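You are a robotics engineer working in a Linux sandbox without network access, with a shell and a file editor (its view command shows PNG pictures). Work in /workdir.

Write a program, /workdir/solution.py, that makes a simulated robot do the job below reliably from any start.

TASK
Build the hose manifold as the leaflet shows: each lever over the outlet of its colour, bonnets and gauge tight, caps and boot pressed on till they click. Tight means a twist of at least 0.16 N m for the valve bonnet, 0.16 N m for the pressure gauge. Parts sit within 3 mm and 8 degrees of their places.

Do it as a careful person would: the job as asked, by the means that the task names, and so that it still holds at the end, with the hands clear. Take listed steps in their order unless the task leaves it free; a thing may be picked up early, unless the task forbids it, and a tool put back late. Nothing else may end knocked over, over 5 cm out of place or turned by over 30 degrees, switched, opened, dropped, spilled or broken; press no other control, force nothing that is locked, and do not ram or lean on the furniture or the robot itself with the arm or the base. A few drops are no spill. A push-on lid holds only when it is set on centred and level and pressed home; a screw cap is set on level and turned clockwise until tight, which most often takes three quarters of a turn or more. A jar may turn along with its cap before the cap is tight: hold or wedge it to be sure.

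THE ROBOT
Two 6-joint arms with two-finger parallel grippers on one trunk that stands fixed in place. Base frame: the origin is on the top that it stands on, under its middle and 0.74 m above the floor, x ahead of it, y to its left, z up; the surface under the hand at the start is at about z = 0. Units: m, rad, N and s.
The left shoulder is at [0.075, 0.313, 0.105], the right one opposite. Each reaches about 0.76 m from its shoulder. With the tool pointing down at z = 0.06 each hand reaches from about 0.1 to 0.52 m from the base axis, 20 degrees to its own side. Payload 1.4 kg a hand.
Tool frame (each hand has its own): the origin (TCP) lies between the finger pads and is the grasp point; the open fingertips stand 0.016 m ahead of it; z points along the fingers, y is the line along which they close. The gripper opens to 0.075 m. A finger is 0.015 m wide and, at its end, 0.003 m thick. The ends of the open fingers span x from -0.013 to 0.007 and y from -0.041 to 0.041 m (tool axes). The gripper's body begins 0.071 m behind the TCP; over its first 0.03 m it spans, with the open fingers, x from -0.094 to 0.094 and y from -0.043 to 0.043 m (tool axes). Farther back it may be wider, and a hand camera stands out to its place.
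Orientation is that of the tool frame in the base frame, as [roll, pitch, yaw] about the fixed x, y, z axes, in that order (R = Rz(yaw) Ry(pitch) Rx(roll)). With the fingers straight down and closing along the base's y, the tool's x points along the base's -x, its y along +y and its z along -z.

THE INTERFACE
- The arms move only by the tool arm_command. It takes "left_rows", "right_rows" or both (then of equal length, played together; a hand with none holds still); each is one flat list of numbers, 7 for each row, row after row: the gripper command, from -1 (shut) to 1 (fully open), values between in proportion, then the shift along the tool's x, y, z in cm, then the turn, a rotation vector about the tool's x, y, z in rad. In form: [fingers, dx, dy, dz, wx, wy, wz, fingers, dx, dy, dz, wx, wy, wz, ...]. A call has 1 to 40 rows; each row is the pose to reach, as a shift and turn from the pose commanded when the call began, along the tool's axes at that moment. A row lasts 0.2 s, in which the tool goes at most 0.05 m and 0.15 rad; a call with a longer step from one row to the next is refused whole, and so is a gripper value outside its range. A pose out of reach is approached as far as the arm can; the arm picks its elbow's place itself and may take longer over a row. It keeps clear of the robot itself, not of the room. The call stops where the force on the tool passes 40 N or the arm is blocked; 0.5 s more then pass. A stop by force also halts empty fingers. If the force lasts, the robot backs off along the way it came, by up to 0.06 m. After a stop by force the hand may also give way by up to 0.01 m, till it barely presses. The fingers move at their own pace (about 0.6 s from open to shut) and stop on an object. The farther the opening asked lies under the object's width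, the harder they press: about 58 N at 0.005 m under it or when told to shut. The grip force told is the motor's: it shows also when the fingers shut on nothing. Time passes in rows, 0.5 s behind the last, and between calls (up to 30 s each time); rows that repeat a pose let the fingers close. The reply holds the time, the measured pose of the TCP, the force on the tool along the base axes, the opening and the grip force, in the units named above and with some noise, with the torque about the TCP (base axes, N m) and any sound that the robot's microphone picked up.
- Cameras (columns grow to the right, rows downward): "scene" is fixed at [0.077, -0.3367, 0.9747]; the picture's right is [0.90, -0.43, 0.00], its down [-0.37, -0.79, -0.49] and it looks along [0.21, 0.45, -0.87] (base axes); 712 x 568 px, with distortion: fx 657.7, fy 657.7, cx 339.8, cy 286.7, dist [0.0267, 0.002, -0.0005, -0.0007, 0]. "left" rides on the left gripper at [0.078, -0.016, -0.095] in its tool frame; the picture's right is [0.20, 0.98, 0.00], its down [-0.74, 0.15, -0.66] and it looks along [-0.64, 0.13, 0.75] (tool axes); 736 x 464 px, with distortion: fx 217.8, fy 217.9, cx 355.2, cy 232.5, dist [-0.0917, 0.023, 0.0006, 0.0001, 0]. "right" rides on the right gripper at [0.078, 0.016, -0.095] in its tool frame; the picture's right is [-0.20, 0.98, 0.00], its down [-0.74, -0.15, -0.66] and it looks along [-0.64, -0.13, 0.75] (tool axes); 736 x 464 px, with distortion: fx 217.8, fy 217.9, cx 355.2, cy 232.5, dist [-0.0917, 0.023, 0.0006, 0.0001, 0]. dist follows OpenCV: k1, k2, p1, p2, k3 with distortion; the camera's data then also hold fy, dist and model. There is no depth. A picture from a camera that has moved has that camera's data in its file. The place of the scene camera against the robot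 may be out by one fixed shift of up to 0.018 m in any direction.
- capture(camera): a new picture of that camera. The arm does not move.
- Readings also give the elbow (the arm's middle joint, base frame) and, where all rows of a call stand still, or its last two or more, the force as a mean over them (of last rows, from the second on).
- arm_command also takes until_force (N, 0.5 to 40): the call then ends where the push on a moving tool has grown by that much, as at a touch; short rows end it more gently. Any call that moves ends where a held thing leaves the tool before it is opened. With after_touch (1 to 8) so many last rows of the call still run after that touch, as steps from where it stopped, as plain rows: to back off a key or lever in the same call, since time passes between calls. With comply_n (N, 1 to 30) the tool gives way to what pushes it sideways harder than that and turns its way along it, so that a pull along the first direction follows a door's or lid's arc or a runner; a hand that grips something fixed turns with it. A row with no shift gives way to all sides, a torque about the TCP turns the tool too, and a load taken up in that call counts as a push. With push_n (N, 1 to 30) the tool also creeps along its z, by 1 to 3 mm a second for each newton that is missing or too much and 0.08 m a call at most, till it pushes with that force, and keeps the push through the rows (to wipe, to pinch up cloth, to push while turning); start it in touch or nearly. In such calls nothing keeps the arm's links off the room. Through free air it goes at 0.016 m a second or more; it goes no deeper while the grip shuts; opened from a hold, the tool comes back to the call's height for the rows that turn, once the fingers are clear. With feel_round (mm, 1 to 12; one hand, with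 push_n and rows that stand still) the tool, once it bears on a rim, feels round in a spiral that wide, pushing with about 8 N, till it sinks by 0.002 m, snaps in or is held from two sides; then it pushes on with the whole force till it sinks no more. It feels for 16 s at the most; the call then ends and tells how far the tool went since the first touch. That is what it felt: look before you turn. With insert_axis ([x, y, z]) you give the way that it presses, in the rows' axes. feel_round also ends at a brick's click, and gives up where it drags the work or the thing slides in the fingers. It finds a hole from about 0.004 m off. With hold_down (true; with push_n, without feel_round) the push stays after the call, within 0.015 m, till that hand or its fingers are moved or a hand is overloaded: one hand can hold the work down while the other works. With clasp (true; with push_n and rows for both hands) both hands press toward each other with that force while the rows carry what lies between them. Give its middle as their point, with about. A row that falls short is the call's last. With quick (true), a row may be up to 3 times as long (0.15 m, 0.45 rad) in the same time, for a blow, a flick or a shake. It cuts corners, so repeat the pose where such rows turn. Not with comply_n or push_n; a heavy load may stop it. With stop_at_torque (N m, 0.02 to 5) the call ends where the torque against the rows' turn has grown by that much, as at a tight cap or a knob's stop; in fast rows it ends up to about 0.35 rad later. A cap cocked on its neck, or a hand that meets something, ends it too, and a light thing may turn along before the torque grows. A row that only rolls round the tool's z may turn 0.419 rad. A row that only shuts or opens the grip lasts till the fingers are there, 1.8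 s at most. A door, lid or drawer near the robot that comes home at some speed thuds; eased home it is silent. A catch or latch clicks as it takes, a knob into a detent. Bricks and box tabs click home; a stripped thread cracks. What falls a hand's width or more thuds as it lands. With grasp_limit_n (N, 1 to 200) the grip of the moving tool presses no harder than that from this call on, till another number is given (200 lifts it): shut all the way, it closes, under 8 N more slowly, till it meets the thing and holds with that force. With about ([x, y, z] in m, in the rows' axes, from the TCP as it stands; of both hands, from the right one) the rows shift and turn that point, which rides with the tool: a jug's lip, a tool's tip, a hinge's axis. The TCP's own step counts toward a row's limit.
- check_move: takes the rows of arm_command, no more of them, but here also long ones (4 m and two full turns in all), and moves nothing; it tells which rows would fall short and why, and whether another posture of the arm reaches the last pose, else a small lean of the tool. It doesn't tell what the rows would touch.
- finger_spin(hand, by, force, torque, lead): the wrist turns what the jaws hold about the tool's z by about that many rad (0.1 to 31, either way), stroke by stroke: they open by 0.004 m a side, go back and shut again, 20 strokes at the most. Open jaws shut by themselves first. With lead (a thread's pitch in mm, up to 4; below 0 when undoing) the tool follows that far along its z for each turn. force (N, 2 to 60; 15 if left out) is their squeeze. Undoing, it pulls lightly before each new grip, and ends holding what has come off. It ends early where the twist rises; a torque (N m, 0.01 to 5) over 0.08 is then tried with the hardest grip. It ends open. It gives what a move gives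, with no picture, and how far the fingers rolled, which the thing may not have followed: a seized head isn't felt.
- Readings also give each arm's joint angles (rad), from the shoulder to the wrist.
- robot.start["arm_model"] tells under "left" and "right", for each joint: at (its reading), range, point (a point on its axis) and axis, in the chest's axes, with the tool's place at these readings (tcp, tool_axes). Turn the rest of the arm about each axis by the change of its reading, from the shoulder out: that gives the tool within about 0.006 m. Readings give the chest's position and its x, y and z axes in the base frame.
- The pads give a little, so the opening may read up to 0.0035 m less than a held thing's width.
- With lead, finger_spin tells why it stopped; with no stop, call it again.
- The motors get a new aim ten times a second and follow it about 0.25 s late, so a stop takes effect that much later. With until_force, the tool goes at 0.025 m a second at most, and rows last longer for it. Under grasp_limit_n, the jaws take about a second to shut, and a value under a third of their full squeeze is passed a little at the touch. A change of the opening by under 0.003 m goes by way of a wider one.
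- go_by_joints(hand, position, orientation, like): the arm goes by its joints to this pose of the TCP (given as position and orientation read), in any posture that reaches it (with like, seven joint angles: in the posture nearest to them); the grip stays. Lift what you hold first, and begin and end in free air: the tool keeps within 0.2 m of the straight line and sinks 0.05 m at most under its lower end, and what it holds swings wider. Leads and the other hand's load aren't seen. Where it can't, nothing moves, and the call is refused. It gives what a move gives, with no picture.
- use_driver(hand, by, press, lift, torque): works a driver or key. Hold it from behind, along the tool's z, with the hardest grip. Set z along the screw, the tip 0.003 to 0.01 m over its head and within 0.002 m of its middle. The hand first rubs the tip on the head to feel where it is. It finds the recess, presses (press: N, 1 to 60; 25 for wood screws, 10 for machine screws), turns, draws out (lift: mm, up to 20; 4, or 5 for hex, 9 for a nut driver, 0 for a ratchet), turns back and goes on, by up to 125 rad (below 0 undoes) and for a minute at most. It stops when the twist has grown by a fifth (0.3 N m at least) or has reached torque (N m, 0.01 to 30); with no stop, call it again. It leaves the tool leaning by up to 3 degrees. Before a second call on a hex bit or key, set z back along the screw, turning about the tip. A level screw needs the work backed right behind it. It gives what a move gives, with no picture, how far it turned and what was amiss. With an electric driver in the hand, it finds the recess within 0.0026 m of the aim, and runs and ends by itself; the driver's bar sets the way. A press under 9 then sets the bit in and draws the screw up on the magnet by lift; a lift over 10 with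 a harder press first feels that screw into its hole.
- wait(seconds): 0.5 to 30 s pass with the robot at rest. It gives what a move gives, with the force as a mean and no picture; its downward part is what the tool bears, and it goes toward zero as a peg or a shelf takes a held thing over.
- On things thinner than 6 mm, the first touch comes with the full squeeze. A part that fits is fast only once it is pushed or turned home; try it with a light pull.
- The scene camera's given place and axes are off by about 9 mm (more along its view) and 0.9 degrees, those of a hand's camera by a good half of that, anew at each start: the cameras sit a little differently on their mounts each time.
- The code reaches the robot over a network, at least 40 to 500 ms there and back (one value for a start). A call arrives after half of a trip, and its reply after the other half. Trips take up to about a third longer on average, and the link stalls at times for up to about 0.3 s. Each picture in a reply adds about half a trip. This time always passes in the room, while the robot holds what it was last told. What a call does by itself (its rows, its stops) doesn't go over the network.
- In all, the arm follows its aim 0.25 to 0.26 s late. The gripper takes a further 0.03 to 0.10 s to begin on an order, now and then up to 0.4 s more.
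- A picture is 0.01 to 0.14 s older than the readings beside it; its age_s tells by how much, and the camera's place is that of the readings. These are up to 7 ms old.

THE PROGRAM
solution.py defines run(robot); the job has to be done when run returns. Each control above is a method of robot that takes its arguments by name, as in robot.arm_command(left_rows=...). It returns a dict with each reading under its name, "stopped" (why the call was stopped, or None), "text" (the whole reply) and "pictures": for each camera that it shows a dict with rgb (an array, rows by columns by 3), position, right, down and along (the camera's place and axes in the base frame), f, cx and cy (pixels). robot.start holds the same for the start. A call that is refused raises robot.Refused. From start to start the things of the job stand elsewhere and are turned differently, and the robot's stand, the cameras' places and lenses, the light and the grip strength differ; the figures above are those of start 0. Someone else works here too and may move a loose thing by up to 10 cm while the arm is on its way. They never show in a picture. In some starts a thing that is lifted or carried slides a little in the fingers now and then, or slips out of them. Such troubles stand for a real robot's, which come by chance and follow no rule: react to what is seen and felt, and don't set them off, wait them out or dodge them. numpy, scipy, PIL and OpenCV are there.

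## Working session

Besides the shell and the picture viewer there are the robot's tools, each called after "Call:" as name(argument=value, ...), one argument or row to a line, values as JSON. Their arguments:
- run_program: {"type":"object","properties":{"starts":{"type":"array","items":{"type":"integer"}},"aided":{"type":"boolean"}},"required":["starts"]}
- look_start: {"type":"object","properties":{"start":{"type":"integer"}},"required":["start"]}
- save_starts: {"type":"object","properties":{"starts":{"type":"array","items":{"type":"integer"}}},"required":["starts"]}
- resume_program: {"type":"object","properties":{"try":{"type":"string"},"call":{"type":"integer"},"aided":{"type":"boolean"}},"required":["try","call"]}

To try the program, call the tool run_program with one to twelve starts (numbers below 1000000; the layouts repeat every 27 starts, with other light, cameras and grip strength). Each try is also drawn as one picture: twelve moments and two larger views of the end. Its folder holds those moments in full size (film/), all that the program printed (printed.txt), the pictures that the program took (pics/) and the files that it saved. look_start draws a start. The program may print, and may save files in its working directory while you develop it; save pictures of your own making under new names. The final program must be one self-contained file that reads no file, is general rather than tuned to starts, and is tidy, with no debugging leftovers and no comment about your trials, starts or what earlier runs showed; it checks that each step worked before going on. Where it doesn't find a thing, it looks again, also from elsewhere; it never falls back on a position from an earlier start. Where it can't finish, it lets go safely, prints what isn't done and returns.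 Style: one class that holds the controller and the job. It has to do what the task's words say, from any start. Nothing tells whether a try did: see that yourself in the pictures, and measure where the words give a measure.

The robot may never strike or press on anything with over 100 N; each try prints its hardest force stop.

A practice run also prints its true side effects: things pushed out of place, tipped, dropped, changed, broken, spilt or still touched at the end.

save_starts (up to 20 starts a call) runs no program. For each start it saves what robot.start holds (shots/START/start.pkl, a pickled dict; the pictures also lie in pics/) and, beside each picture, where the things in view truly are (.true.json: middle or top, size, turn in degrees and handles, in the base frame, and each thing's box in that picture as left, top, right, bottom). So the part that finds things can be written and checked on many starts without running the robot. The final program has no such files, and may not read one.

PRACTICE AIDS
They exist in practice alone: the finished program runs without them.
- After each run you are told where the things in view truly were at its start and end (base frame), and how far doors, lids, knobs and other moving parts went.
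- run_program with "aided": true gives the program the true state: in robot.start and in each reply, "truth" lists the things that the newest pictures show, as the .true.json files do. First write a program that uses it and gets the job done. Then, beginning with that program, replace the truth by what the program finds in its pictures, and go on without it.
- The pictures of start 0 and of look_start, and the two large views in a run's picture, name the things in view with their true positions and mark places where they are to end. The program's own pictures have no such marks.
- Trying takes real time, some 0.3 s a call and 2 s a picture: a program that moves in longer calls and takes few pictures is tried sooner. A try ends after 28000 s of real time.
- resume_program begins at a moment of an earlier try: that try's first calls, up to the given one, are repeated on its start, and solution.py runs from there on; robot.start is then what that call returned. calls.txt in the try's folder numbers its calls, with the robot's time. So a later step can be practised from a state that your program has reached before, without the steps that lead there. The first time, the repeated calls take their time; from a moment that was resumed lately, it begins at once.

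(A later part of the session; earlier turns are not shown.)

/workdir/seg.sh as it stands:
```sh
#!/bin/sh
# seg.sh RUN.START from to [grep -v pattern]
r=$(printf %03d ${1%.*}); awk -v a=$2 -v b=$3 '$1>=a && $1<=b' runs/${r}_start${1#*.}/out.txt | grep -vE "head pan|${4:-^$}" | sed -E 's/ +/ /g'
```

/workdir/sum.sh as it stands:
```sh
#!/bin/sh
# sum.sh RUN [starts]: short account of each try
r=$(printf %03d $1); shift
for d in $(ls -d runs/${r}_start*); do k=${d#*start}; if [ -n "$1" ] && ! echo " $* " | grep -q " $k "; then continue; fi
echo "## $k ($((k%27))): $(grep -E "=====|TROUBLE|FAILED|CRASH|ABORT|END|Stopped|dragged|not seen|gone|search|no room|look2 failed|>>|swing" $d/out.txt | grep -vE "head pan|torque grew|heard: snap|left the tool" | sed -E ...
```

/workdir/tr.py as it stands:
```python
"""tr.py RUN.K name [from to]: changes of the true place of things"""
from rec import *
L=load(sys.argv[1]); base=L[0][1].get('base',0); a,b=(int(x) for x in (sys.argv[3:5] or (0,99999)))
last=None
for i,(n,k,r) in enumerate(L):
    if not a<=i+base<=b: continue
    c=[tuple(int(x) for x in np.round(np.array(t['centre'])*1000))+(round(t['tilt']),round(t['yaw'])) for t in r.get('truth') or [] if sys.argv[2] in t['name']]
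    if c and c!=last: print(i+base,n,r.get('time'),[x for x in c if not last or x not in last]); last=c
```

Call:
run_program(
  starts=[27,82,29,30,31,36,38,41,42,43,45,46],
  aided=true,
)

```text
start 27: the program ran to its end; ended at 2071 s after 1126 calls; force stops 0; side effects: none; picture: runs/040_start27/film.png
truly, at the start (base frame, m): manifold body middle [0.476, 0.174, 0.04], turned -87.0 degrees; valve plug middle [0.176, 0.573, 0.052], turned 69.0 degrees; gland ring middle [0.437, 0.579, 0.007], turned 124.0 degrees; spacer collar middle [0.436, -0.189, 0.005], turned -149.0 degrees; valve lever middle [0.222, -0.122, 0.008], turned -69.0 degrees; valve plug middle [0.251, 0.652, 0.052], turned -1.0 degrees; gland ring middle [0.318, 0.483, 0.007], turned 70.0 degrees; spacer collar middle [0.248, -0.268, 0.005], turned -165.0 degrees; valve lever middle [0.521, -0.196, 0.008], turned 142.0 degrees; valve plug middle [0.598, 0.52, 0.052], turned -126.0 degrees; gland ring middle [0.548, 0.399, 0.007], turned 88.0 degrees; spacer collar middle [0.222, -0.209, 0.005], turned 43.0 degrees; valve lever middle [0.358, -0.106, 0.008], turned 10.0 degrees; valve bonnet middle [0.24, 0.378, 0.011], turned 92.0 degrees; stem cap middle [0.226, 0.185, 0.007], turned -16.0 degrees; valve bonnet middle [0.474, 0.449, 0.011], turned 129.0 degrees
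truly, at the end (base frame, m): manifold body middle [0.476, 0.174, 0.04], turned -87.0 degrees; spacer collar middle [0.446, 0.172, 0.088], turned -34.0 degrees; valve lever middle [0.404, 0.266, 0.099], turned -87.0 degrees; spacer collar middle [0.441, 0.267, 0.088], turned -15.0 degrees; valve lever middle [0.409, 0.17, 0.099], turned -87.0 degrees; spacer collar middle [0.451, 0.078, 0.088], turned 87.0 degrees; valve lever middle [0.414, 0.076, 0.099], turned -87.0 degrees; valve bonnet middle [0.441, 0.267, 0.073], turned 50.0 degrees; stem cap middle [0.446, 0.172, 0.118], turned -13.0 degrees; valve bonnet middle [0.451, 0.077, 0.073], turned 96.0 degrees; stem cap middle [0.451, 0.078, 0.118], turned 15.0 degrees; valve bonnet middle [0.446, 0.172, 0.073], turned -4.0 degrees; stem cap middle [0.441, 0.267, 0.118], turned 172.0 degrees; pressure gauge middle [0.528, 0.176, 0.089], turned 44.0 degrees; gauge boot middle [0.528, 0.176, 0.101], turned -34.0 degrees; gauge holder middle [0.27, 0.27, 0.01], turned -90.0 degrees

start 82: the program ran to its end; ended at 2034 s after 1187 calls; force stops 0; side effects: none; picture: runs/040_start82/film.png
truly, at the start (base frame, m): manifold body middle [0.424, 0.191, 0.04], turned -91.0 degrees; valve plug middle [0.18, 0.533, 0.052], turned 85.0 degrees; gland ring middle [0.411, 0.477, 0.007], turned -118.0 degrees; spacer collar middle [0.586, -0.097, 0.005], turned -21.0 degrees; valve lever middle [0.396, -0.142, 0.008], turned 132.0 degrees; valve plug middle [0.277, 0.129, 0.052], turned -178.0 degrees; gland ring middle [0.383, 0.364, 0.007], turned 83.0 degrees; spacer collar middle [0.194, 0.104, 0.005], turned 115.0 degrees; valve lever middle [0.569, -0.249, 0.008], turned -25.0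 degrees; valve plug middle [0.644, 0.542, 0.052], turned -103.0 degrees; gland ring middle [0.51, 0.552, 0.007], turned -149.0 degrees; spacer collar middle [0.515, -0.025, 0.005], turned -50.0 degrees; valve lever middle [0.209, -0.069, 0.008], turned -109.0 degrees; valve bonnet middle [0.535, 0.426, 0.011], turned -103.0 degrees; stem cap middle [0.47, -0.257, 0.007], turned 74.0 degrees; valve bonnet middle [0.251, 0.531, 0.011], turned 153.0 degrees
truly, at the end (base frame, m): manifold body middle [0.424, 0.191, 0.04], turned -91.0 degrees; spacer collar middle [0.396, 0.286, 0.089], turned 79.0 degrees; valve lever middle [0.358, 0.285, 0.099], turned -90.0 degrees; spacer collar middle [0.393, 0.096, 0.088], turned 137.0 degrees; valve lever middle [0.357, 0.193, 0.099], turned -91.0 degrees; valve lever middle [0.355, 0.096, 0.099], turned -90.0 degrees; valve bonnet middle [0.396, 0.286, 0.073], turned -103.0 degrees; stem cap middle [0.394, 0.192, 0.118], turned -159.0 degrees; valve bonnet middle [0.393, 0.096, 0.073], turned 88.0 degrees; stem cap middle [0.392, 0.096, 0.118], turned -26.0 degrees; valve bonnet middle [0.394, 0.191, 0.073], turned -25.0 degrees; stem cap middle [0.396, 0.285, 0.118], turned -115.0 degrees; pressure gauge middle [0.476, 0.19, 0.089], turned 154.0 degrees; gauge boot middle [0.476, 0.19, 0.101], turned -68.0 degrees; gauge holder middle [0.27, 0.27, 0.01], turned -90.0 degrees

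start 29: the program ran to its end; ended at 2071 s after 1111 calls; force stops 0; side effects: none; picture: runs/040_start29/film.png
truly, at the start (base frame, m): manifold body middle [0.447, 0.251, 0.04], turned -83.0 degrees; valve plug middle [0.348, 0.48, 0.052], turned 50.0 degrees; gland ring middle [0.176, 0.545, 0.007], turned 108.0 degrees; spacer collar middle [0.395, -0.067, 0.005], turned -9.0 degrees; valve lever middle [0.455, -0.113, 0.008], turned 174.0 degrees; valve plug middle [0.28, 0.455, 0.052], turned 138.0 degrees; gland ring middle [0.31, 0.551, 0.007], turned 14.0 degrees; spacer collar middle [0.577, -0.13, 0.005], turned 89.0 degrees; valve lever middle [0.342, -0.178, 0.008], turned -177.0 degrees; valve plug middle [0.288, 0.158, 0.052], turned 31.0 degrees; gland ring middle [0.452, 0.532, 0.007], turned 134.0 degrees; spacer collar middle [0.302, -0.017, 0.005], turned -32.0 degrees; valve lever middle [0.495, -0.278, 0.008], turned -148.0 degrees; valve bonnet middle [0.635, 0.545, 0.011], turned -96.0 degrees; stem cap middle [0.123, -0.157, 0.007], turned -124.0 degrees; valve bonnet middle [0.281, 0.384, 0.011], turned -76.0 degrees
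truly, at the end (base frame, m): manifold body middle [0.447, 0.251, 0.04], turned -83.0 degrees; spacer collar middle [0.417, 0.248, 0.088], turned 26.0 degrees; valve lever middle [0.369, 0.338, 0.099], turned -83.0 degrees; spacer collar middle [0.406, 0.342, 0.088], turned -128.0 degrees; valve lever middle [0.381, 0.243, 0.099], turned -83.0 degrees; spacer collar middle [0.428, 0.153, 0.088], turned -1.0 degrees; valve lever middle [0.391, 0.15, 0.099], turned -84.0 degrees; valve bonnet middle [0.417, 0.247, 0.073], turned -92.0 degrees; stem cap middle [0.406, 0.342, 0.118], turned -35.0 degrees; valve bonnet middle [0.428, 0.153, 0.073], turned -69.0 degrees; stem cap middle [0.417, 0.248, 0.118], turned 61.0 degrees; valve bonnet middle [0.406, 0.342, 0.073], turned 74.0 degrees; stem cap middle [0.428, 0.154, 0.118], turned -102.0 degrees; pressure gauge middle [0.498, 0.257, 0.089], turned -135.0 degrees; gauge boot middle [0.498, 0.257, 0.101], turned -35.0 degrees; gauge holder middle [0.27, 0.27, 0.01], turned -90.0 degrees
bonnet: the bonnet slipped out of the fingers

start 30: the program ran to its end; ended at 2155 s after 1072 calls; force stops 0; side effects: none; picture: runs/040_start30/film.png
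truly, at the start (base frame, m): manifold body middle [0.444, 0.2, 0.04], turned -90.0 degrees; valve plug middle [0.199, 0.29, 0.052], turned 137.0 degrees; gland ring middle [0.407, 0.362, 0.007], turned 7.0 degrees; spacer collar middle [0.512, -0.233, 0.005], turned -171.0 degrees; valve lever middle [0.331, -0.297, 0.008], turned 78.0 degrees; valve plug middle [0.161, 0.227, 0.052], turned -58.0 degrees; gland ring middle [0.544, 0.626, 0.007], turned -154.0 degrees; spacer collar middle [0.239, 0.194, 0.005], turned -35.0 degrees; valve lever middle [0.581, -0.046, 0.008], turned 91.0 degrees; valve plug middle [0.409, 0.69, 0.052], turned 144.0 degrees; gland ring middle [0.454, 0.611, 0.007], turned -95.0 degrees; spacer collar middle [0.31, -0.091, 0.005], turned -2.0 degrees; valve lever middle [0.394, -0.013, 0.008], turned 32.0 degrees; valve bonnet middle [0.549, 0.515, 0.011], turned 52.0 degrees; stem cap middle [0.496, -0.117, 0.007], turned 96.0 degrees; valve bonnet middle [0.444, 0.431, 0.011], turned -71.0 degrees
truly, at the end (base frame, m): manifold body middle [0.444, 0.2, 0.04], turned -90.0 degrees; spacer collar middle [0.414, 0.294, 0.088], turned -32.0 degrees; valve lever middle [0.377, 0.294, 0.099], turned -90.0 degrees; spacer collar middle [0.414, 0.199, 0.088], turned 26.0 degrees; valve lever middle [0.378, 0.199, 0.099], turned -90.0 degrees; spacer collar middle [0.415, 0.104, 0.088], turned 28.0 degrees; valve lever middle [0.377, 0.104, 0.099], turned -90.0 degrees; valve bonnet middle [0.414, 0.294, 0.073], turned 50.0 degrees; stem cap middle [0.415, 0.199, 0.118], turned -153.0 degrees; valve bonnet middle [0.415, 0.104, 0.073], turned -101.0 degrees; stem cap middle [0.414, 0.294, 0.118], turned 115.0 degrees; valve bonnet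 middle [0.414, 0.199, 0.073], turned 36.0 degrees; stem cap middle [0.414, 0.104, 0.118], turned 151.0 degrees; pressure gauge middle [0.496, 0.2, 0.089], turned 77.0 degrees; gauge boot middle [0.496, 0.2, 0.101], turned 75.0 degrees; gauge holder middle [0.27, 0.27, 0.01], turned -90.0 degrees

start 31: the program ran to its end; ended at 2037 s after 1300 calls; force stops 0; side effects: none; picture: runs/040_start31/film.png
truly, at the start (base frame, m): manifold body middle [0.44, 0.3, 0.04], turned -90.0 degrees; valve plug middle [0.463, 0.798, 0.052], turned -173.0 degrees; gland ring middle [0.444, 0.5, 0.007], turned -138.0 degrees; spacer collar middle [0.203, 0.316, 0.005], turned 74.0 degrees; valve lever middle [0.18, -0.148, 0.008], turned 12.0 degrees; valve plug middle [0.204, 0.438, 0.052], turned 48.0 degrees; gland ring middle [0.309, 0.582, 0.007], turned -152.0 degrees; spacer collar middle [0.242, 0.187, 0.005], turned 130.0 degrees; valve lever middle [0.349, -0.067, 0.008], turned 138.0 degrees; valve plug middle [0.583, 0.545, 0.052], turned 94.0 degrees; gland ring middle [0.361, 0.51, 0.007], turned 149.0 degrees; spacer collar middle [0.457, 0.128, 0.005], turned 13.0 degrees; valve lever middle [0.533, -0.184, 0.008], turned 87.0 degrees; valve bonnet middle [0.367, 0.782, 0.011], turned -83.0 degrees; stem cap middle [0.3, 0.123, 0.007], turned 140.0 degrees; valve bonnet middle [0.39, 0.601, 0.011], turned 142.0 degrees
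truly, at the end (base frame, m): manifold body middle [0.44, 0.3, 0.04], turned -90.0 degrees; spacer collar middle [0.41, 0.3, 0.088], turned 20.0 degrees; valve lever middle [0.372, 0.395, 0.099], turned -90.0 degrees; spacer collar middle [0.41, 0.396, 0.088], turned -173.0 degrees; valve lever middle [0.373, 0.3, 0.099], turned -89.0 degrees; spacer collar middle [0.41, 0.205, 0.088], turned 126.0 degrees; valve lever middle [0.373, 0.205, 0.099], turned -89.0 degrees; valve bonnet middle [0.41, 0.205, 0.073], turned -140.0 degrees; stem cap middle [0.409, 0.395, 0.118], turned -168.0 degrees; valve bonnet middle [0.41, 0.395, 0.073], turned 133.0 degrees; stem cap middle [0.41, 0.205, 0.118], turned 61.0 degrees; valve bonnet middle [0.41, 0.3, 0.073], turned -150.0 degrees; stem cap middle [0.41, 0.3, 0.118], turned 162.0 degrees; pressure gauge middle [0.492, 0.3, 0.089], turned 21.0 degrees; gauge boot middle [0.492, 0.3, 0.101], turned -39.0 degrees; gauge holder middle [0.27, 0.37, 0.01], turned -90.0 degrees
bonnet: the bonnet slipped out of the fingers

start 36: the program ran to its end; ended at 2194 s after 1127 calls; force stops 0; side effects: none; picture: runs/040_start36/film.png
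truly, at the start (base frame, m): manifold body middle [0.425, 0.111, 0.04], turned -85.0 degrees; valve plug middle [0.264, 0.414, 0.052], turned 173.0 degrees; gland ring middle [0.363, 0.375, 0.007], turned -113.0 degrees; spacer collar middle [0.282, -0.208, 0.005], turned 2.0 degrees; valve lever middle [0.402, -0.166, 0.008], turned -96.0 degrees; valve plug middle [0.451, 0.419, 0.052], turned 80.0 degrees; gland ring middle [0.277, 0.07, 0.007], turned 5.0 degrees; spacer collar middle [0.319, -0.096, 0.005], turned -106.0 degrees; valve lever middle [0.4, -0.298, 0.008], turned -150.0 degrees; gland ring middle [0.384, 0.303, 0.007], turned -147.0 degrees; spacer collar middle [0.198, 0.054, 0.005], turned -136.0 degrees; valve lever middle [0.51, -0.105, 0.008], turned -88.0 degrees; valve bonnet middle [0.189, 0.535, 0.011], turned 109.0 degrees; stem cap middle [0.302, -0.163, 0.007], turned -48.0 degrees; valve bonnet middle [0.369, 0.543, 0.011], turned 150.0 degrees; stem cap middle [0.251, -0.299, 0.007], turned -49.0 degrees
truly, at the end (base frame, m): manifold body middle [0.425, 0.111, 0.04], turned -85.0 degrees; spacer collar middle [0.386, 0.202, 0.089], turned 56.0 degrees; valve lever middle [0.348, 0.199, 0.099], turned -85.0 degrees; spacer collar middle [0.395, 0.107, 0.088], turned -78.0 degrees; valve lever middle [0.358, 0.104, 0.099], turned -85.0 degrees; spacer collar middle [0.405, 0.014, 0.088], turned -121.0 degrees; valve lever middle [0.368, 0.011, 0.099], turned -85.0 degrees; valve bonnet middle [0.386, 0.202, 0.073], turned 33.0 degrees; stem cap middle [0.405, 0.014, 0.118], turned -25.0 degrees; valve bonnet middle [0.395, 0.108, 0.073], turned 99.0 degrees; stem cap middle [0.386, 0.202, 0.118], turned 100.0 degrees;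 valve bonnet middle [0.404, 0.013, 0.073], turned -111.0 degrees; stem cap middle [0.395, 0.108, 0.118], turned -94.0 degrees; pressure gauge middle [0.477, 0.115, 0.089], turned 61.0 degrees; gauge boot middle [0.477, 0.115, 0.101], turned 146.0 degrees; gauge holder middle [0.22, 0.22, 0.01], turned -90.0 degrees

start 38: the program ran to its end; ended at 2023 s after 1043 calls; force stops 0; side effects: none; picture: runs/040_start38/film.png
truly, at the start (base frame, m): manifold body middle [0.393, 0.239, 0.04], turned -92.0 degrees; valve plug middle [0.398, 0.581, 0.052], turned -178.0 degrees; gland ring middle [0.341, 0.534, 0.007], turned -5.0 degrees; spacer collar middle [0.163, 0.093, 0.005], turned 152.0 degrees; valve lever middle [0.514, -0.102, 0.008], turned -9.0 degrees; valve plug middle [0.365, 0.435, 0.052], turned 55.0 degrees; gland ring middle [0.258, 0.66, 0.007], turned -40.0 degrees; spacer collar middle [0.371, -0.047, 0.005], turned 118.0 degrees; valve lever middle [0.406, -0.139, 0.008], turned -3.0 degrees; valve plug middle [0.254, 0.481, 0.052], turned 5.0 degrees; gland ring middle [0.4, 0.501, 0.007], turned -153.0 degrees; spacer collar middle [0.313, -0.185, 0.005], turned -79.0 degrees; valve lever middle [0.309, 0.046, 0.008], turned 91.0 degrees; valve bonnet middle [0.273, 0.55, 0.011], turned -78.0 degrees; stem cap middle [0.165, 0.234, 0.007], turned -35.0 degrees; valve bonnet middle [0.573, 0.546, 0.011], turned 104.0 degrees
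truly, at the end (base frame, m): manifold body middle [0.393, 0.239, 0.04], turned -92.0 degrees; spacer collar middle [0.363, 0.24, 0.088], turned -156.0 degrees; valve lever middle [0.33, 0.336, 0.099], turned -92.0 degrees; spacer collar middle [0.36, 0.146, 0.088], turned 138.0 degrees; valve lever middle [0.326, 0.241, 0.099], turned -92.0 degrees; spacer collar middle [0.367, 0.335, 0.088], turned -9.0 degrees; valve lever middle [0.323, 0.148, 0.099], turned -93.0 degrees; valve bonnet middle [0.36, 0.146, 0.073], turned 180.0 degrees; stem cap middle [0.364, 0.24, 0.118], turned -58.0 degrees; valve bonnet middle [0.363, 0.24, 0.073], turned 86.0 degrees; stem cap middle [0.367, 0.335, 0.118], turned -140.0 degrees; valve bonnet middle [0.367, 0.335, 0.073], turned -115.0 degrees; stem cap middle [0.36, 0.146, 0.118], turned -15.0 degrees; pressure gauge middle [0.445, 0.238, 0.089], turned -14.0 degrees; gauge boot middle [0.445, 0.238, 0.101], turned -130.0 degrees; gauge holder middle [0.22, 0.32, 0.01], turned -90.0 degrees

start 41: the program ran to its end; ended at 2633 s after 1321 calls; force stops 0; side effects: none; picture: runs/040_start41/film.png
truly, at the start (base frame, m): manifold body middle [0.449, 0.231, 0.04], turned -86.0 degrees; valve plug middle [0.333, 0.428, 0.052], turned 169.0 degrees; gland ring middle [0.569, 0.614, 0.007], turned 105.0 degrees; spacer collar middle [0.215, 0.02, 0.005], turned 155.0 degrees; valve lever middle [0.416, -0.158, 0.008], turned 128.0 degrees; valve plug middle [0.284, 0.104, 0.052], turned -19.0 degrees; gland ring middle [0.213, 0.669, 0.007], turned 67.0 degrees; spacer collar middle [0.192, 0.232, 0.005], turned -79.0 degrees; valve lever middle [0.352, -0.331, 0.008], turned 6.0 degrees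; valve plug middle [0.619, 0.457, 0.052], turned 179.0 degrees; gland ring middle [0.348, 0.612, 0.007], turned -163.0 degrees; spacer collar middle [0.269, 0.013, 0.005], turned -137.0 degrees; valve lever middle [0.532, -0.085, 0.008], turned -131.0 degrees; valve bonnet middle [0.183, 0.326, 0.011], turned -140.0 degrees; stem cap middle [0.457, -0.291, 0.007], turned 31.0 degrees; valve bonnet middle [0.543, 0.467, 0.011], turned 144.0 degrees
truly, at the end (base frame, m): manifold body middle [0.449, 0.231, 0.04], turned -86.0 degrees; valve plug middle [0.419, 0.229, 0.068], turned 94.0 degrees; spacer collar middle [0.426, 0.134, 0.088], turned -170.0 degrees; valve lever middle [0.416, -0.158, 0.008], turned 128.0 degrees; valve plug middle [0.426, 0.134, 0.068], turned -86.0 degrees; spacer collar middle [0.411, 0.324, 0.088], turned -78.0 degrees; valve lever middle [0.106, -0.001, 0.011], turned -105.0 degrees; valve plug middle [0.411, 0.324, 0.068], turned 171.0 degrees; spacer collar middle [0.419, 0.228, 0.088], turned -99.0 degrees; valve lever middle [0.389, 0.131, 0.099], turned -86.0 degrees; valve bonnet middle [0.412, 0.324, 0.073], turned -161.0 degrees; stem cap middle [0.457, -0.291, 0.007], turned 31.0 degrees; valve bonnet middle [0.419, 0.229, 0.073], turned 131.0 degrees; stem cap middle [0.145, -0.198, 0.007], turned -162.0 degrees; valve bonnet middle [0.426, 0.134, 0.073], turned 138.0 degrees; stem cap middle [0.381, -0.03, 0.007], turned -171.0 degrees
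yellow lever: the yellow lever slipped out of the fingers
yellow lever: the fingers did not get hold of the yellow lever
yellow lever: the fingers did not get hold of the yellow lever
yellow lever: the fingers did not get hold of the yellow lever
yellow lever: the fingers did not get hold of the yellow lever
yellow lever: the fingers did not get hold of the yellow lever
yellow lever: the fingers did not get hold of the yellow lever

start 42: the program ran to its end; ended at 1560 s after 901 calls; force stops 0; side effects: none; picture: runs/040_start42/film.png
truly, at the start (base frame, m): manifold body middle [0.452, 0.356, 0.04], turned -86.0 degrees; valve plug middle [0.484, 0.563, 0.052], turned 142.0 degrees; gland ring middle [0.12, 0.496, 0.007], turned -35.0 degrees; spacer collar middle [0.415, -0.117, 0.005], turned 103.0 degrees; valve lever middle [0.617, 0.024, 0.008], turned 172.0 degrees; valve plug middle [0.293, 0.483, 0.052], turned 106.0 degrees; gland ring middle [0.545, 0.618, 0.007], turned -167.0 degrees; spacer collar middle [0.152, 0.315, 0.005], turned 152.0 degrees; valve lever middle [0.277, -0.032, 0.008], turned 104.0 degrees; valve plug middle [0.175, 0.397, 0.052], turned -37.0 degrees; gland ring middle [0.221, 0.579, 0.007], turned -37.0 degrees; spacer collar middle [0.368, 0.132, 0.005], turned 159.0 degrees; valve lever middle [0.516, 0.064, 0.008], turned -110.0 degrees; valve bonnet middle [0.309, 0.615, 0.011], turned -127.0 degrees; stem cap middle [0.124, -0.098, 0.007], turned 71.0 degrees; valve bonnet middle [0.443, 0.659, 0.011], turned 177.0 degrees
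truly, at the end (base frame, m): manifold body middle [0.452, 0.356, 0.04], turned -86.0 degrees; spacer collar middle [0.429, 0.258, 0.088], turned 175.0 degrees; valve lever middle [0.378, 0.444, 0.1], turned -85.0 degrees; gland ring middle [0.422, 0.354, 0.071], turned -180.0 degrees; spacer collar middle [0.152, 0.315, 0.005], turned 152.0 degrees; valve lever middle [0.277, -0.032, 0.008], turned 104.0 degrees; valve plug middle [0.422, 0.354, 0.068], turned -85.0 degrees; spacer collar middle [0.415, 0.448, 0.088], turned -148.0 degrees; valve lever middle [0.392, 0.256, 0.099], turned -86.0 degrees; valve bonnet middle [0.415, 0.448, 0.073], turned -139.0 degrees; stem cap middle [0.415, 0.448, 0.118], turned 176.0 degrees; valve bonnet middle [0.429, 0.259, 0.073], turned 144.0 degrees; stem cap middle [0.468, -0.065, 0.007], turned 170.0 degrees; valve bonnet middle [0.619, 0.642, 0.011], turned -25.0 degrees; stem cap middle [0.429, 0.258, 0.118], turned -105.0 degrees; pressure gauge middle [0.504, 0.359, 0.089], turned -9.0 degrees
collar: the arm was stopped on its way

start 43: the program ran to its end; ended at 1975 s after 978 calls; force stops 0; side effects: none; picture: runs/040_start43/film.png
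truly, at the start (base frame, m): manifold body middle [0.466, 0.201, 0.04], turned -96.0 degrees; valve plug middle [0.287, 0.119, 0.052], turned 151.0 degrees; gland ring middle [0.331, 0.445, 0.007], turned -48.0 degrees; spacer collar middle [0.218, -0.09, 0.005], turned 89.0 degrees; valve lever middle [0.44, -0.109, 0.008], turned -88.0 degrees; valve plug middle [0.362, 0.658, 0.052], turned 107.0 degrees; gland ring middle [0.155, 0.466, 0.007], turned 23.0 degrees; spacer collar middle [0.154, 0.106, 0.005], turned 125.0 degrees; valve lever middle [0.356, -0.147, 0.008], turned -6.0 degrees; valve plug middle [0.415, 0.406, 0.052], turned 25.0 degrees; gland ring middle [0.292, 0.192, 0.007], turned 144.0 degrees; spacer collar middle [0.386, 0.026, 0.005], turned 9.0 degrees; valve lever middle [0.178, -0.032, 0.008], turned -93.0 degrees; valve bonnet middle [0.111, 0.533, 0.011], turned 97.0 degrees; stem cap middle [0.178, -0.262, 0.007], turned 64.0 degrees; valve bonnet middle [0.541, 0.41, 0.011], turned -7.0 degrees
truly, at the end (base frame, m): manifold body middle [0.466, 0.201, 0.04], turned -96.0 degrees; spacer collar middle [0.426, 0.109, 0.088], turned 129.0 degrees; valve lever middle [0.41, 0.302, 0.099], turned -96.0 degrees; spacer collar middle [0.447, 0.298, 0.089], turned -164.0 degrees; valve lever middle [0.399, 0.208, 0.099], turned -96.0 degrees; valve lever middle [0.389, 0.114, 0.099], turned -97.0 degrees; valve bonnet middle [0.426, 0.11, 0.073], turned 10.0 degrees; stem cap middle [0.447, 0.298, 0.118], turned 142.0 degrees; valve bonnet middle [0.436, 0.204, 0.073], turned -16.0 degrees; stem cap middle [0.426, 0.109, 0.118], turned 60.0 degrees; valve bonnet middle [0.447, 0.298, 0.073], turned -12.0 degrees; stem cap middle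 [0.436, 0.205, 0.118], turned 138.0 degrees; pressure gauge middle [0.518, 0.195, 0.089], turned 119.0 degrees; gauge boot middle [0.518, 0.195, 0.101], turned 144.0 degrees; gauge holder middle [0.27, 0.27, 0.01], turned -90.0 degrees

start 45: the program ran to its end; ended at 2878 s after 1499 calls; force stops 0; side effects: none; picture: runs/040_start45/film.png
truly, at the start (base frame, m): manifold body middle [0.455, 0.087, 0.04], turned -87.0 degrees; valve plug middle [0.304, 0.296, 0.052], turned -77.0 degrees; gland ring middle [0.557, 0.365, 0.007], turned -138.0 degrees; spacer collar middle [0.384, -0.213, 0.005], turned -90.0 degrees; valve lever middle [0.372, -0.348, 0.008], turned 151.0 degrees; valve plug middle [0.2, 0.049, 0.052], turned -12.0 degrees; gland ring middle [0.271, 0.424, 0.007], turned 170.0 degrees; spacer collar middle [0.556, -0.161, 0.005], turned 103.0 degrees; valve lever middle [0.24, -0.084, 0.008], turned 137.0 degrees; valve plug middle [0.459, 0.354, 0.052], turned 112.0 degrees; gland ring middle [0.515, 0.518, 0.007], turned 164.0 degrees; valve lever middle [0.508, -0.343, 0.008], turned -81.0 degrees; valve bonnet middle [0.438, 0.268, 0.011], turned -10.0 degrees; stem cap middle [0.189, -0.377, 0.007], turned 121.0 degrees; valve bonnet middle [0.409, 0.522, 0.011], turned -54.0 degrees; stem cap middle [0.428, -0.074, 0.007], turned -52.0 degrees
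truly, at the end (base frame, m): manifold body middle [0.455, 0.087, 0.04], turned -87.0 degrees; spacer collar middle [0.425, 0.086, 0.088], turned 9.0 degrees; valve lever middle [0.384, 0.179, 0.099], turned -87.0 degrees; spacer collar middle [0.421, 0.181, 0.088], turned -109.0 degrees; valve lever middle [0.388, 0.084, 0.099], turned -87.0 degrees; spacer collar middle [0.431, -0.009, 0.088], turned 94.0 degrees; valve lever middle [0.393, -0.01, 0.099], turned -88.0 degrees; valve bonnet middle [0.426, 0.086, 0.073], turned 72.0 degrees; stem cap middle [0.43, -0.009, 0.118], turned 147.0 degrees; valve bonnet middle [0.421, 0.18, 0.073], turned -126.0 degrees; stem cap middle [0.425, 0.086, 0.118], turned -57.0 degrees; valve bonnet middle [0.43, -0.009, 0.073], turned -110.0 degrees; stem cap middle [0.421, 0.181, 0.118], turned -11.0 degrees; pressure gauge middle [0.507, 0.09, 0.089], turned 20.0 degrees; gauge boot middle [0.507, 0.09, 0.101], turned -158.0 degrees; gauge holder middle [0.27, 0.17, 0.01], turned -90.0 degrees
collar: the arm was stopped on its way
cap: the cap would not go on

start 46: the program ran to its end; ended at 2214 s after 1487 calls; force stops 0; side effects: none; picture: runs/040_start46/film.png
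truly, at the start (base frame, m): manifold body middle [0.483, 0.142, 0.04], turned -88.0 degrees; valve plug middle [0.482, 0.389, 0.052], turned 26.0 degrees; gland ring middle [0.268, 0.313, 0.007], turned 76.0 degrees; spacer collar middle [0.256, 0.114, 0.005], turned -36.0 degrees; valve lever middle [0.145, -0.209, 0.008], turned -110.0 degrees; valve plug middle [0.616, 0.576, 0.052], turned 84.0 degrees; gland ring middle [0.262, 0.51, 0.007], turned -88.0 degrees; spacer collar middle [0.316, -0.234, 0.005], turned -119.0 degrees; valve lever middle [0.283, 0.015, 0.008], turned -136.0 degrees; valve plug middle [0.512, 0.327, 0.052], turned -23.0 degrees; gland ring middle [0.463, 0.535, 0.007], turned 70.0 degrees; spacer collar middle [0.42, -0.14, 0.005], turned 141.0 degrees; valve lever middle [0.586, -0.15, 0.008], turned -95.0 degrees; valve bonnet middle [0.183, 0.284, 0.011], turned 120.0 degrees; stem cap middle [0.2, -0.037, 0.007], turned 145.0 degrees; valve bonnet middle [0.362, 0.341, 0.011], turned 25.0 degrees
truly, at the end (base frame, m): manifold body middle [0.483, 0.142, 0.04], turned -88.0 degrees; spacer collar middle [0.455, 0.047, 0.088], turned -26.0 degrees; valve lever middle [0.413, 0.236, 0.101], turned -89.0 degrees; spacer collar middle [0.45, 0.237, 0.088], turned -57.0 degrees; valve lever middle [0.416, 0.141, 0.099], turned -88.0 degrees; spacer collar middle [0.453, 0.142, 0.088], turned 171.0 degrees; valve lever middle [0.418, 0.047, 0.099], turned -89.0 degrees; valve bonnet middle [0.453, 0.142, 0.073], turned -127.0 degrees; stem cap middle [0.455, 0.047, 0.118], turned -179.0 degrees; valve bonnet middle [0.456, 0.047, 0.073], turned -1.0 degrees; stem cap middle [0.454, 0.142, 0.118], turned 13.0 degrees; valve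 bonnet middle [0.45, 0.237, 0.073], turned 117.0 degrees; stem cap middle [0.451, 0.237, 0.118], turned 70.0 degrees; pressure gauge middle [0.535, 0.144, 0.089], turned -76.0 degrees; gauge boot middle [0.535, 0.144, 0.101], turned 40.0 degrees; gauge holder middle [0.27, 0.22, 0.01], turned -90.0 degrees
bonnet: the bonnet slipped out of the fingers
gauge: the gauge slipped out of the fingers
```

```bash
cd /workdir; ./sum.sh 40 | sed -E 's/(plug|ring|bonnet|collar|lever|cap|gauge|boot)@[0-9]+;//g' | cut -c1-700; grep -h FINAL runs/040_start46/out.txt runs/040_start42/out.txt; grep -c NEAREST runs/040*/out.txt | tr '\n' ' '
```

```text
## 27 (0): 65 97 123 169 173 look2 failed;175 not seen;177 gone;224 257 295 382 467 546 641 663 703 757 829 897 966 1015 1041 1074 1126 END [] t=2071;
## 29 (2): 65 92 113 136 169 201 239 328 341 TROUBLE the bonnet slipped out of the fingers;354 gone;356 gone;472 472 search bonnet;558 645 707 733 760 810 886 960 1019 1041 1067 1111 END [] t=2071;
## 30 (3): 65 85 140 187 228 232 look2 failed;236 look2 failed;263 290 370 450 537 629 653 682 713 760 819 833 dragged;890 950 974 1022 1072 END [] t=2155;
## 31 (4): 65 88 117 159 192 224 257 346 436 470 TROUBLE the bonnet slipped out of the fingers;481 search bonnet;574 811 901 927 954 1028 1115 1184 1220 1243 1270 1300 END [] t=2037;
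## 36 (9): 65 89 114 159 217 253 282 362 440 525 612 644 682 709 738 821 883 951 987 1050 1127 END [] t=2194;
## 38 (11): 65 85 107 131 161 192 218 309 401 489 583 611 636 662 695 767 830 891 918 988 1043 END [] t=2022;
## 41 (14): 65 91 121 163 201 234 245 dragged;284 357 444 548 635 666 690 718 779 855 878 TROUBLE the lever slipped out of the fingers;896 search lever;955 search lever;1017 not seen;1022 look2 failed;1024 not seen;1029 look2 failed;1038 TROUBLE the fingers did not get hold of the lever;1055 not seen;1071 TROUBLE the fingers did not get hold of the lever;1088 not seen;1090 not seen;1092 not seen;1094 not seen;1094 gone;1094 search lever;1156 not seen;1161 look2 failed;1163 not seen;1165 not seen;1170 look2 failed;1178 TROUBLE the fingers did not get hold of the lever;1195 not seen;1200 look2 failed;1202 not seen;1204 not seen;1209 look2 failed;1218 TROUBLE the fingers did not get hold of the
## 42 (15): 65 84 105 142 175 211 221 dragged;262 347 435 435 search bonnet;451 search bonnet;461 FAILED bonnet yellow no bonnet is within reach;461 562 623 651 652 TROUBLE the arm was stopped on its way;703 719 dragged;730 not seen;799 851 873 901 END ['yellow'] t=1560;
## 43 (16): 65 97 119 138 178 222 261 333 423 517 603 631 659 683 711 764 833 889 915 938 978 END [] t=1975;
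## 45 (18): 65 88 118 142 187 225 266 357 435 552 640 732 788 838 840 TROUBLE the arm was stopped on its way;900 967 1106 1170 1299 TROUBLE the cap would not go on;1326 gone;1353 1442 1499 END [] t=2878;
## 46 (19): 65 93 122 174 237 289 324 443 455 >> heard: thud;455 TROUBLE the bonnet slipped out of the fingers;559 look2 failed;561 not seen;563 not seen;565 not seen;565 gone;680 680 search bonnet;774 803 look2 failed;812 TROUBLE the gauge slipped out of the fingers;823 search gauge;960 1026 1065 1141 1209 1225 not seen;1292 1337 1388 1420 1457 1487 END [] t=2214;
## 82 (1): 65 87 108 152 156 look2 failed;158 gone;195 233 266 342 429 509 733 773 804 848 899 946 1017 1079 1108 1154 1187 END [] t=2034;
1486 FINAL ring(-29,96,71) ring(-30,1,71) ring(-31,-94,71) collar(-31,-94,88) collar(-30,96,88) collar(-30,1,88) cap(-31,-94,118) bonnet(-30,1,73) bonnet(-30,-94,73) lever(-67,96,101,y-1,t4) lever(-67,1,99,y0,t4) lever(-68,-93,99,y-1,t4) plug(-31,-94,68) plug(-29,96,68) plug(-29,1,68)
900 FINAL ring(-30,0,71) ring(-29,-96,71) collar(-30,-96,88) collar(-30,94,88) cap(-30,94,118) bonnet(-30,94,73) bonnet(-30,-95,73) lever(-68,93,100,y1,t4) lever(-67,-96,99,y0,t4) plug(-30,-96,68) plug(-30,94,68) plug(-30,0,68)
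runs/040_start27/out.txt:0 runs/040_start29/out.txt:0 runs/040_start30/out.txt:0 runs/040_start31/out.txt:87 runs/040_start36/out.txt:0 runs/040_start38/out.txt:0 runs/040_start41/out.txt:2 runs/040_start42/out.txt:0 runs/040_start43/out.txt:0 runs/040_start45/out.txt:0 runs/040_start46/out.txt:116 runs/040_start82/out.txt:145 
```

```bash
cd /workdir && grep -E "things|leaflet|body" runs/040_start42/out.txt | cut -c1-300; ./seg.sh 40.42 435 462 "steer|touch" | cut -c1-150; ./seg.sh 40.42 648 660 "steer|touch" | cut -c1-250; ./seg.sh 40.45 836 845 "steer|touch" | cut -c1-250; python3 tr.py 40.42 bonnet | head -20
```

```text
65 leaflet [600.5 378.1] 0.23
65 body [418.5 358.1 0.0] 4.303 ['green', 'yellow', 'blue']
65 things plug 3.9 3.8 3.0 | ring 2.7 1.5 1.4 | bonnet 6.8 5.4 4.0 | gauge 6.0 | boot 4.4 | collar 8.6 7.2 4.2 | green lever 3.8 | yellow lever 3.3 | blue lever 5.1 | cap 8.9 4.8 4.8 | stand 4.4 | seat  | port 
106       check 29 left hand would fall short: row 27 (row 27: the arm would meet the robot's body; short by 
109       check 29 left hand would fall short: row 17, 25, 27 (row 17: the arm would meet the robot's body; s
585       check 30 left hand would fall short: row 24, 26 (row 24: the arm would meet the robot's body; short
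435 station 0.59 [-0.5 0.6 -0.0]
435 CHECK bonnet 1.04 [0.1 0.5 0.4] heading 0.0 fast 1.04 1.03 0.40 0.39 0.20 0.06 0.06
435 TRUTH bonnet [0.429, 0.259, 0.073] 144 0 [0.062, 0.084]
435 == checkpoint bonnet_blue
435 ===== bonnet yellow t=757 real=912
435 search bonnet
451 search bonnet
461 FAILED bonnet yellow no bonnet is within reach
461 ===== gauge port t=830 real=978
461 pick gauge left [351.2 44.8 37.3] yaw 0 tilt 25 skew 0 room 20 direct
648 lowered [-2.1 0.2 84.7]
651 station 0.74 [-0.5 0.7 -0.0]
651 CHECK collar 0.99 [-0.4 -0.4 -0.9] heading 0.0 0.89 0.99 0.28 0.11 0.04
651 TRUTH collar [0.415, 0.447, 0.088] -149 0 [0.084, 0.093]
651 == checkpoint collar_green
651 ===== collar blue t=1145 real=1277
651 pick collar left [410.1 -114.9 4.5] yaw 0 tilt 25 skew 0 room 14 direct
652 TROUBLE the arm was stopped on its way
658 station 0.74 [0.8 -0.6 -0.0]
658 CHECK collar 0.22 [-0.0 0.1 -2.5] heading 0.0 0.22 0.19 0.14 0.04 -0.02
658 TRUTH collar [0.415, 0.447, 0.088] -149 0 [0.084, 0.093]
660 station 0.74 [0.1 1.8 0.0]
660 CHECK collar 0.24 [-0.3 0.2 9.6] heading 0.0 0.23 0.22 0.24 0.08 0.07
660 TRUTH collar [0.415, 0.447, 0.088] -149 0 [0.084, 0.093]
838 station 0.70 [1.3 1.0 0.0]
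838 CHECK collar 1.03 [-0.4 0.1 0.0] heading 0.0 1.01 1.03 0.28 0.06 -0.05
838 TRUTH collar [0.425, 0.086, 0.088] 14 0 [0.084, 0.093]
838 == checkpoint collar_yellow
838 ===== collar green t=1700 real=1731
838 pick collar right [556.4 -162.7 4.5] yaw 0 tilt 19 skew 0 room 17 relay
840 TROUBLE the arm was stopped on its way
0 start 0.0 [(309, 615, 11, 0, -127), (443, 659, 11, 0, 177)]
270 arm_command 428.8 [(310, 615, 42, 0, -127)]
272 arm_command 433.1 [(419, 445, 150, 1, -139)]
274 arm_command 434.4 [(419, 448, 140, 1, -139)]
275 arm_command 435.4 [(419, 448, 139, 1, -139)]
276 arm_command 436.4 [(418, 449, 139, 2, -139)]
277 arm_command 437.5 [(418, 450, 139, 2, -139)]
280 arm_command 440.5 [(417, 450, 139, 2, -139)]
281 arm_command 442.8 [(414, 448, 108, 1, -139)]
283 arm_command 444.0 [(416, 447, 108, 1, -139)]
284 arm_command 445.0 [(415, 447, 108, 1, -139)]
285 arm_command 446.1 [(414, 449, 108, 1, -139)]
286 arm_command 447.1 [(415, 449, 108, 1, -139)]
287 arm_command 448.1 [(414, 449, 108, 1, -139)]
290 arm_command 451.5 [(414, 449, 98, 3, -139)]
291 arm_command 452.8 [(414, 447, 87, 1, -139)]
292 capture None [(414, 448, 87, 1, -139)]
293 arm_command 454.0 [(415, 449, 87, 1, -139)]
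295 arm_command 456.1 [(414, 448, 87, 1, -139)]
297 arm_command 458.1 [(415, 449, 87, 1, -139)]
```

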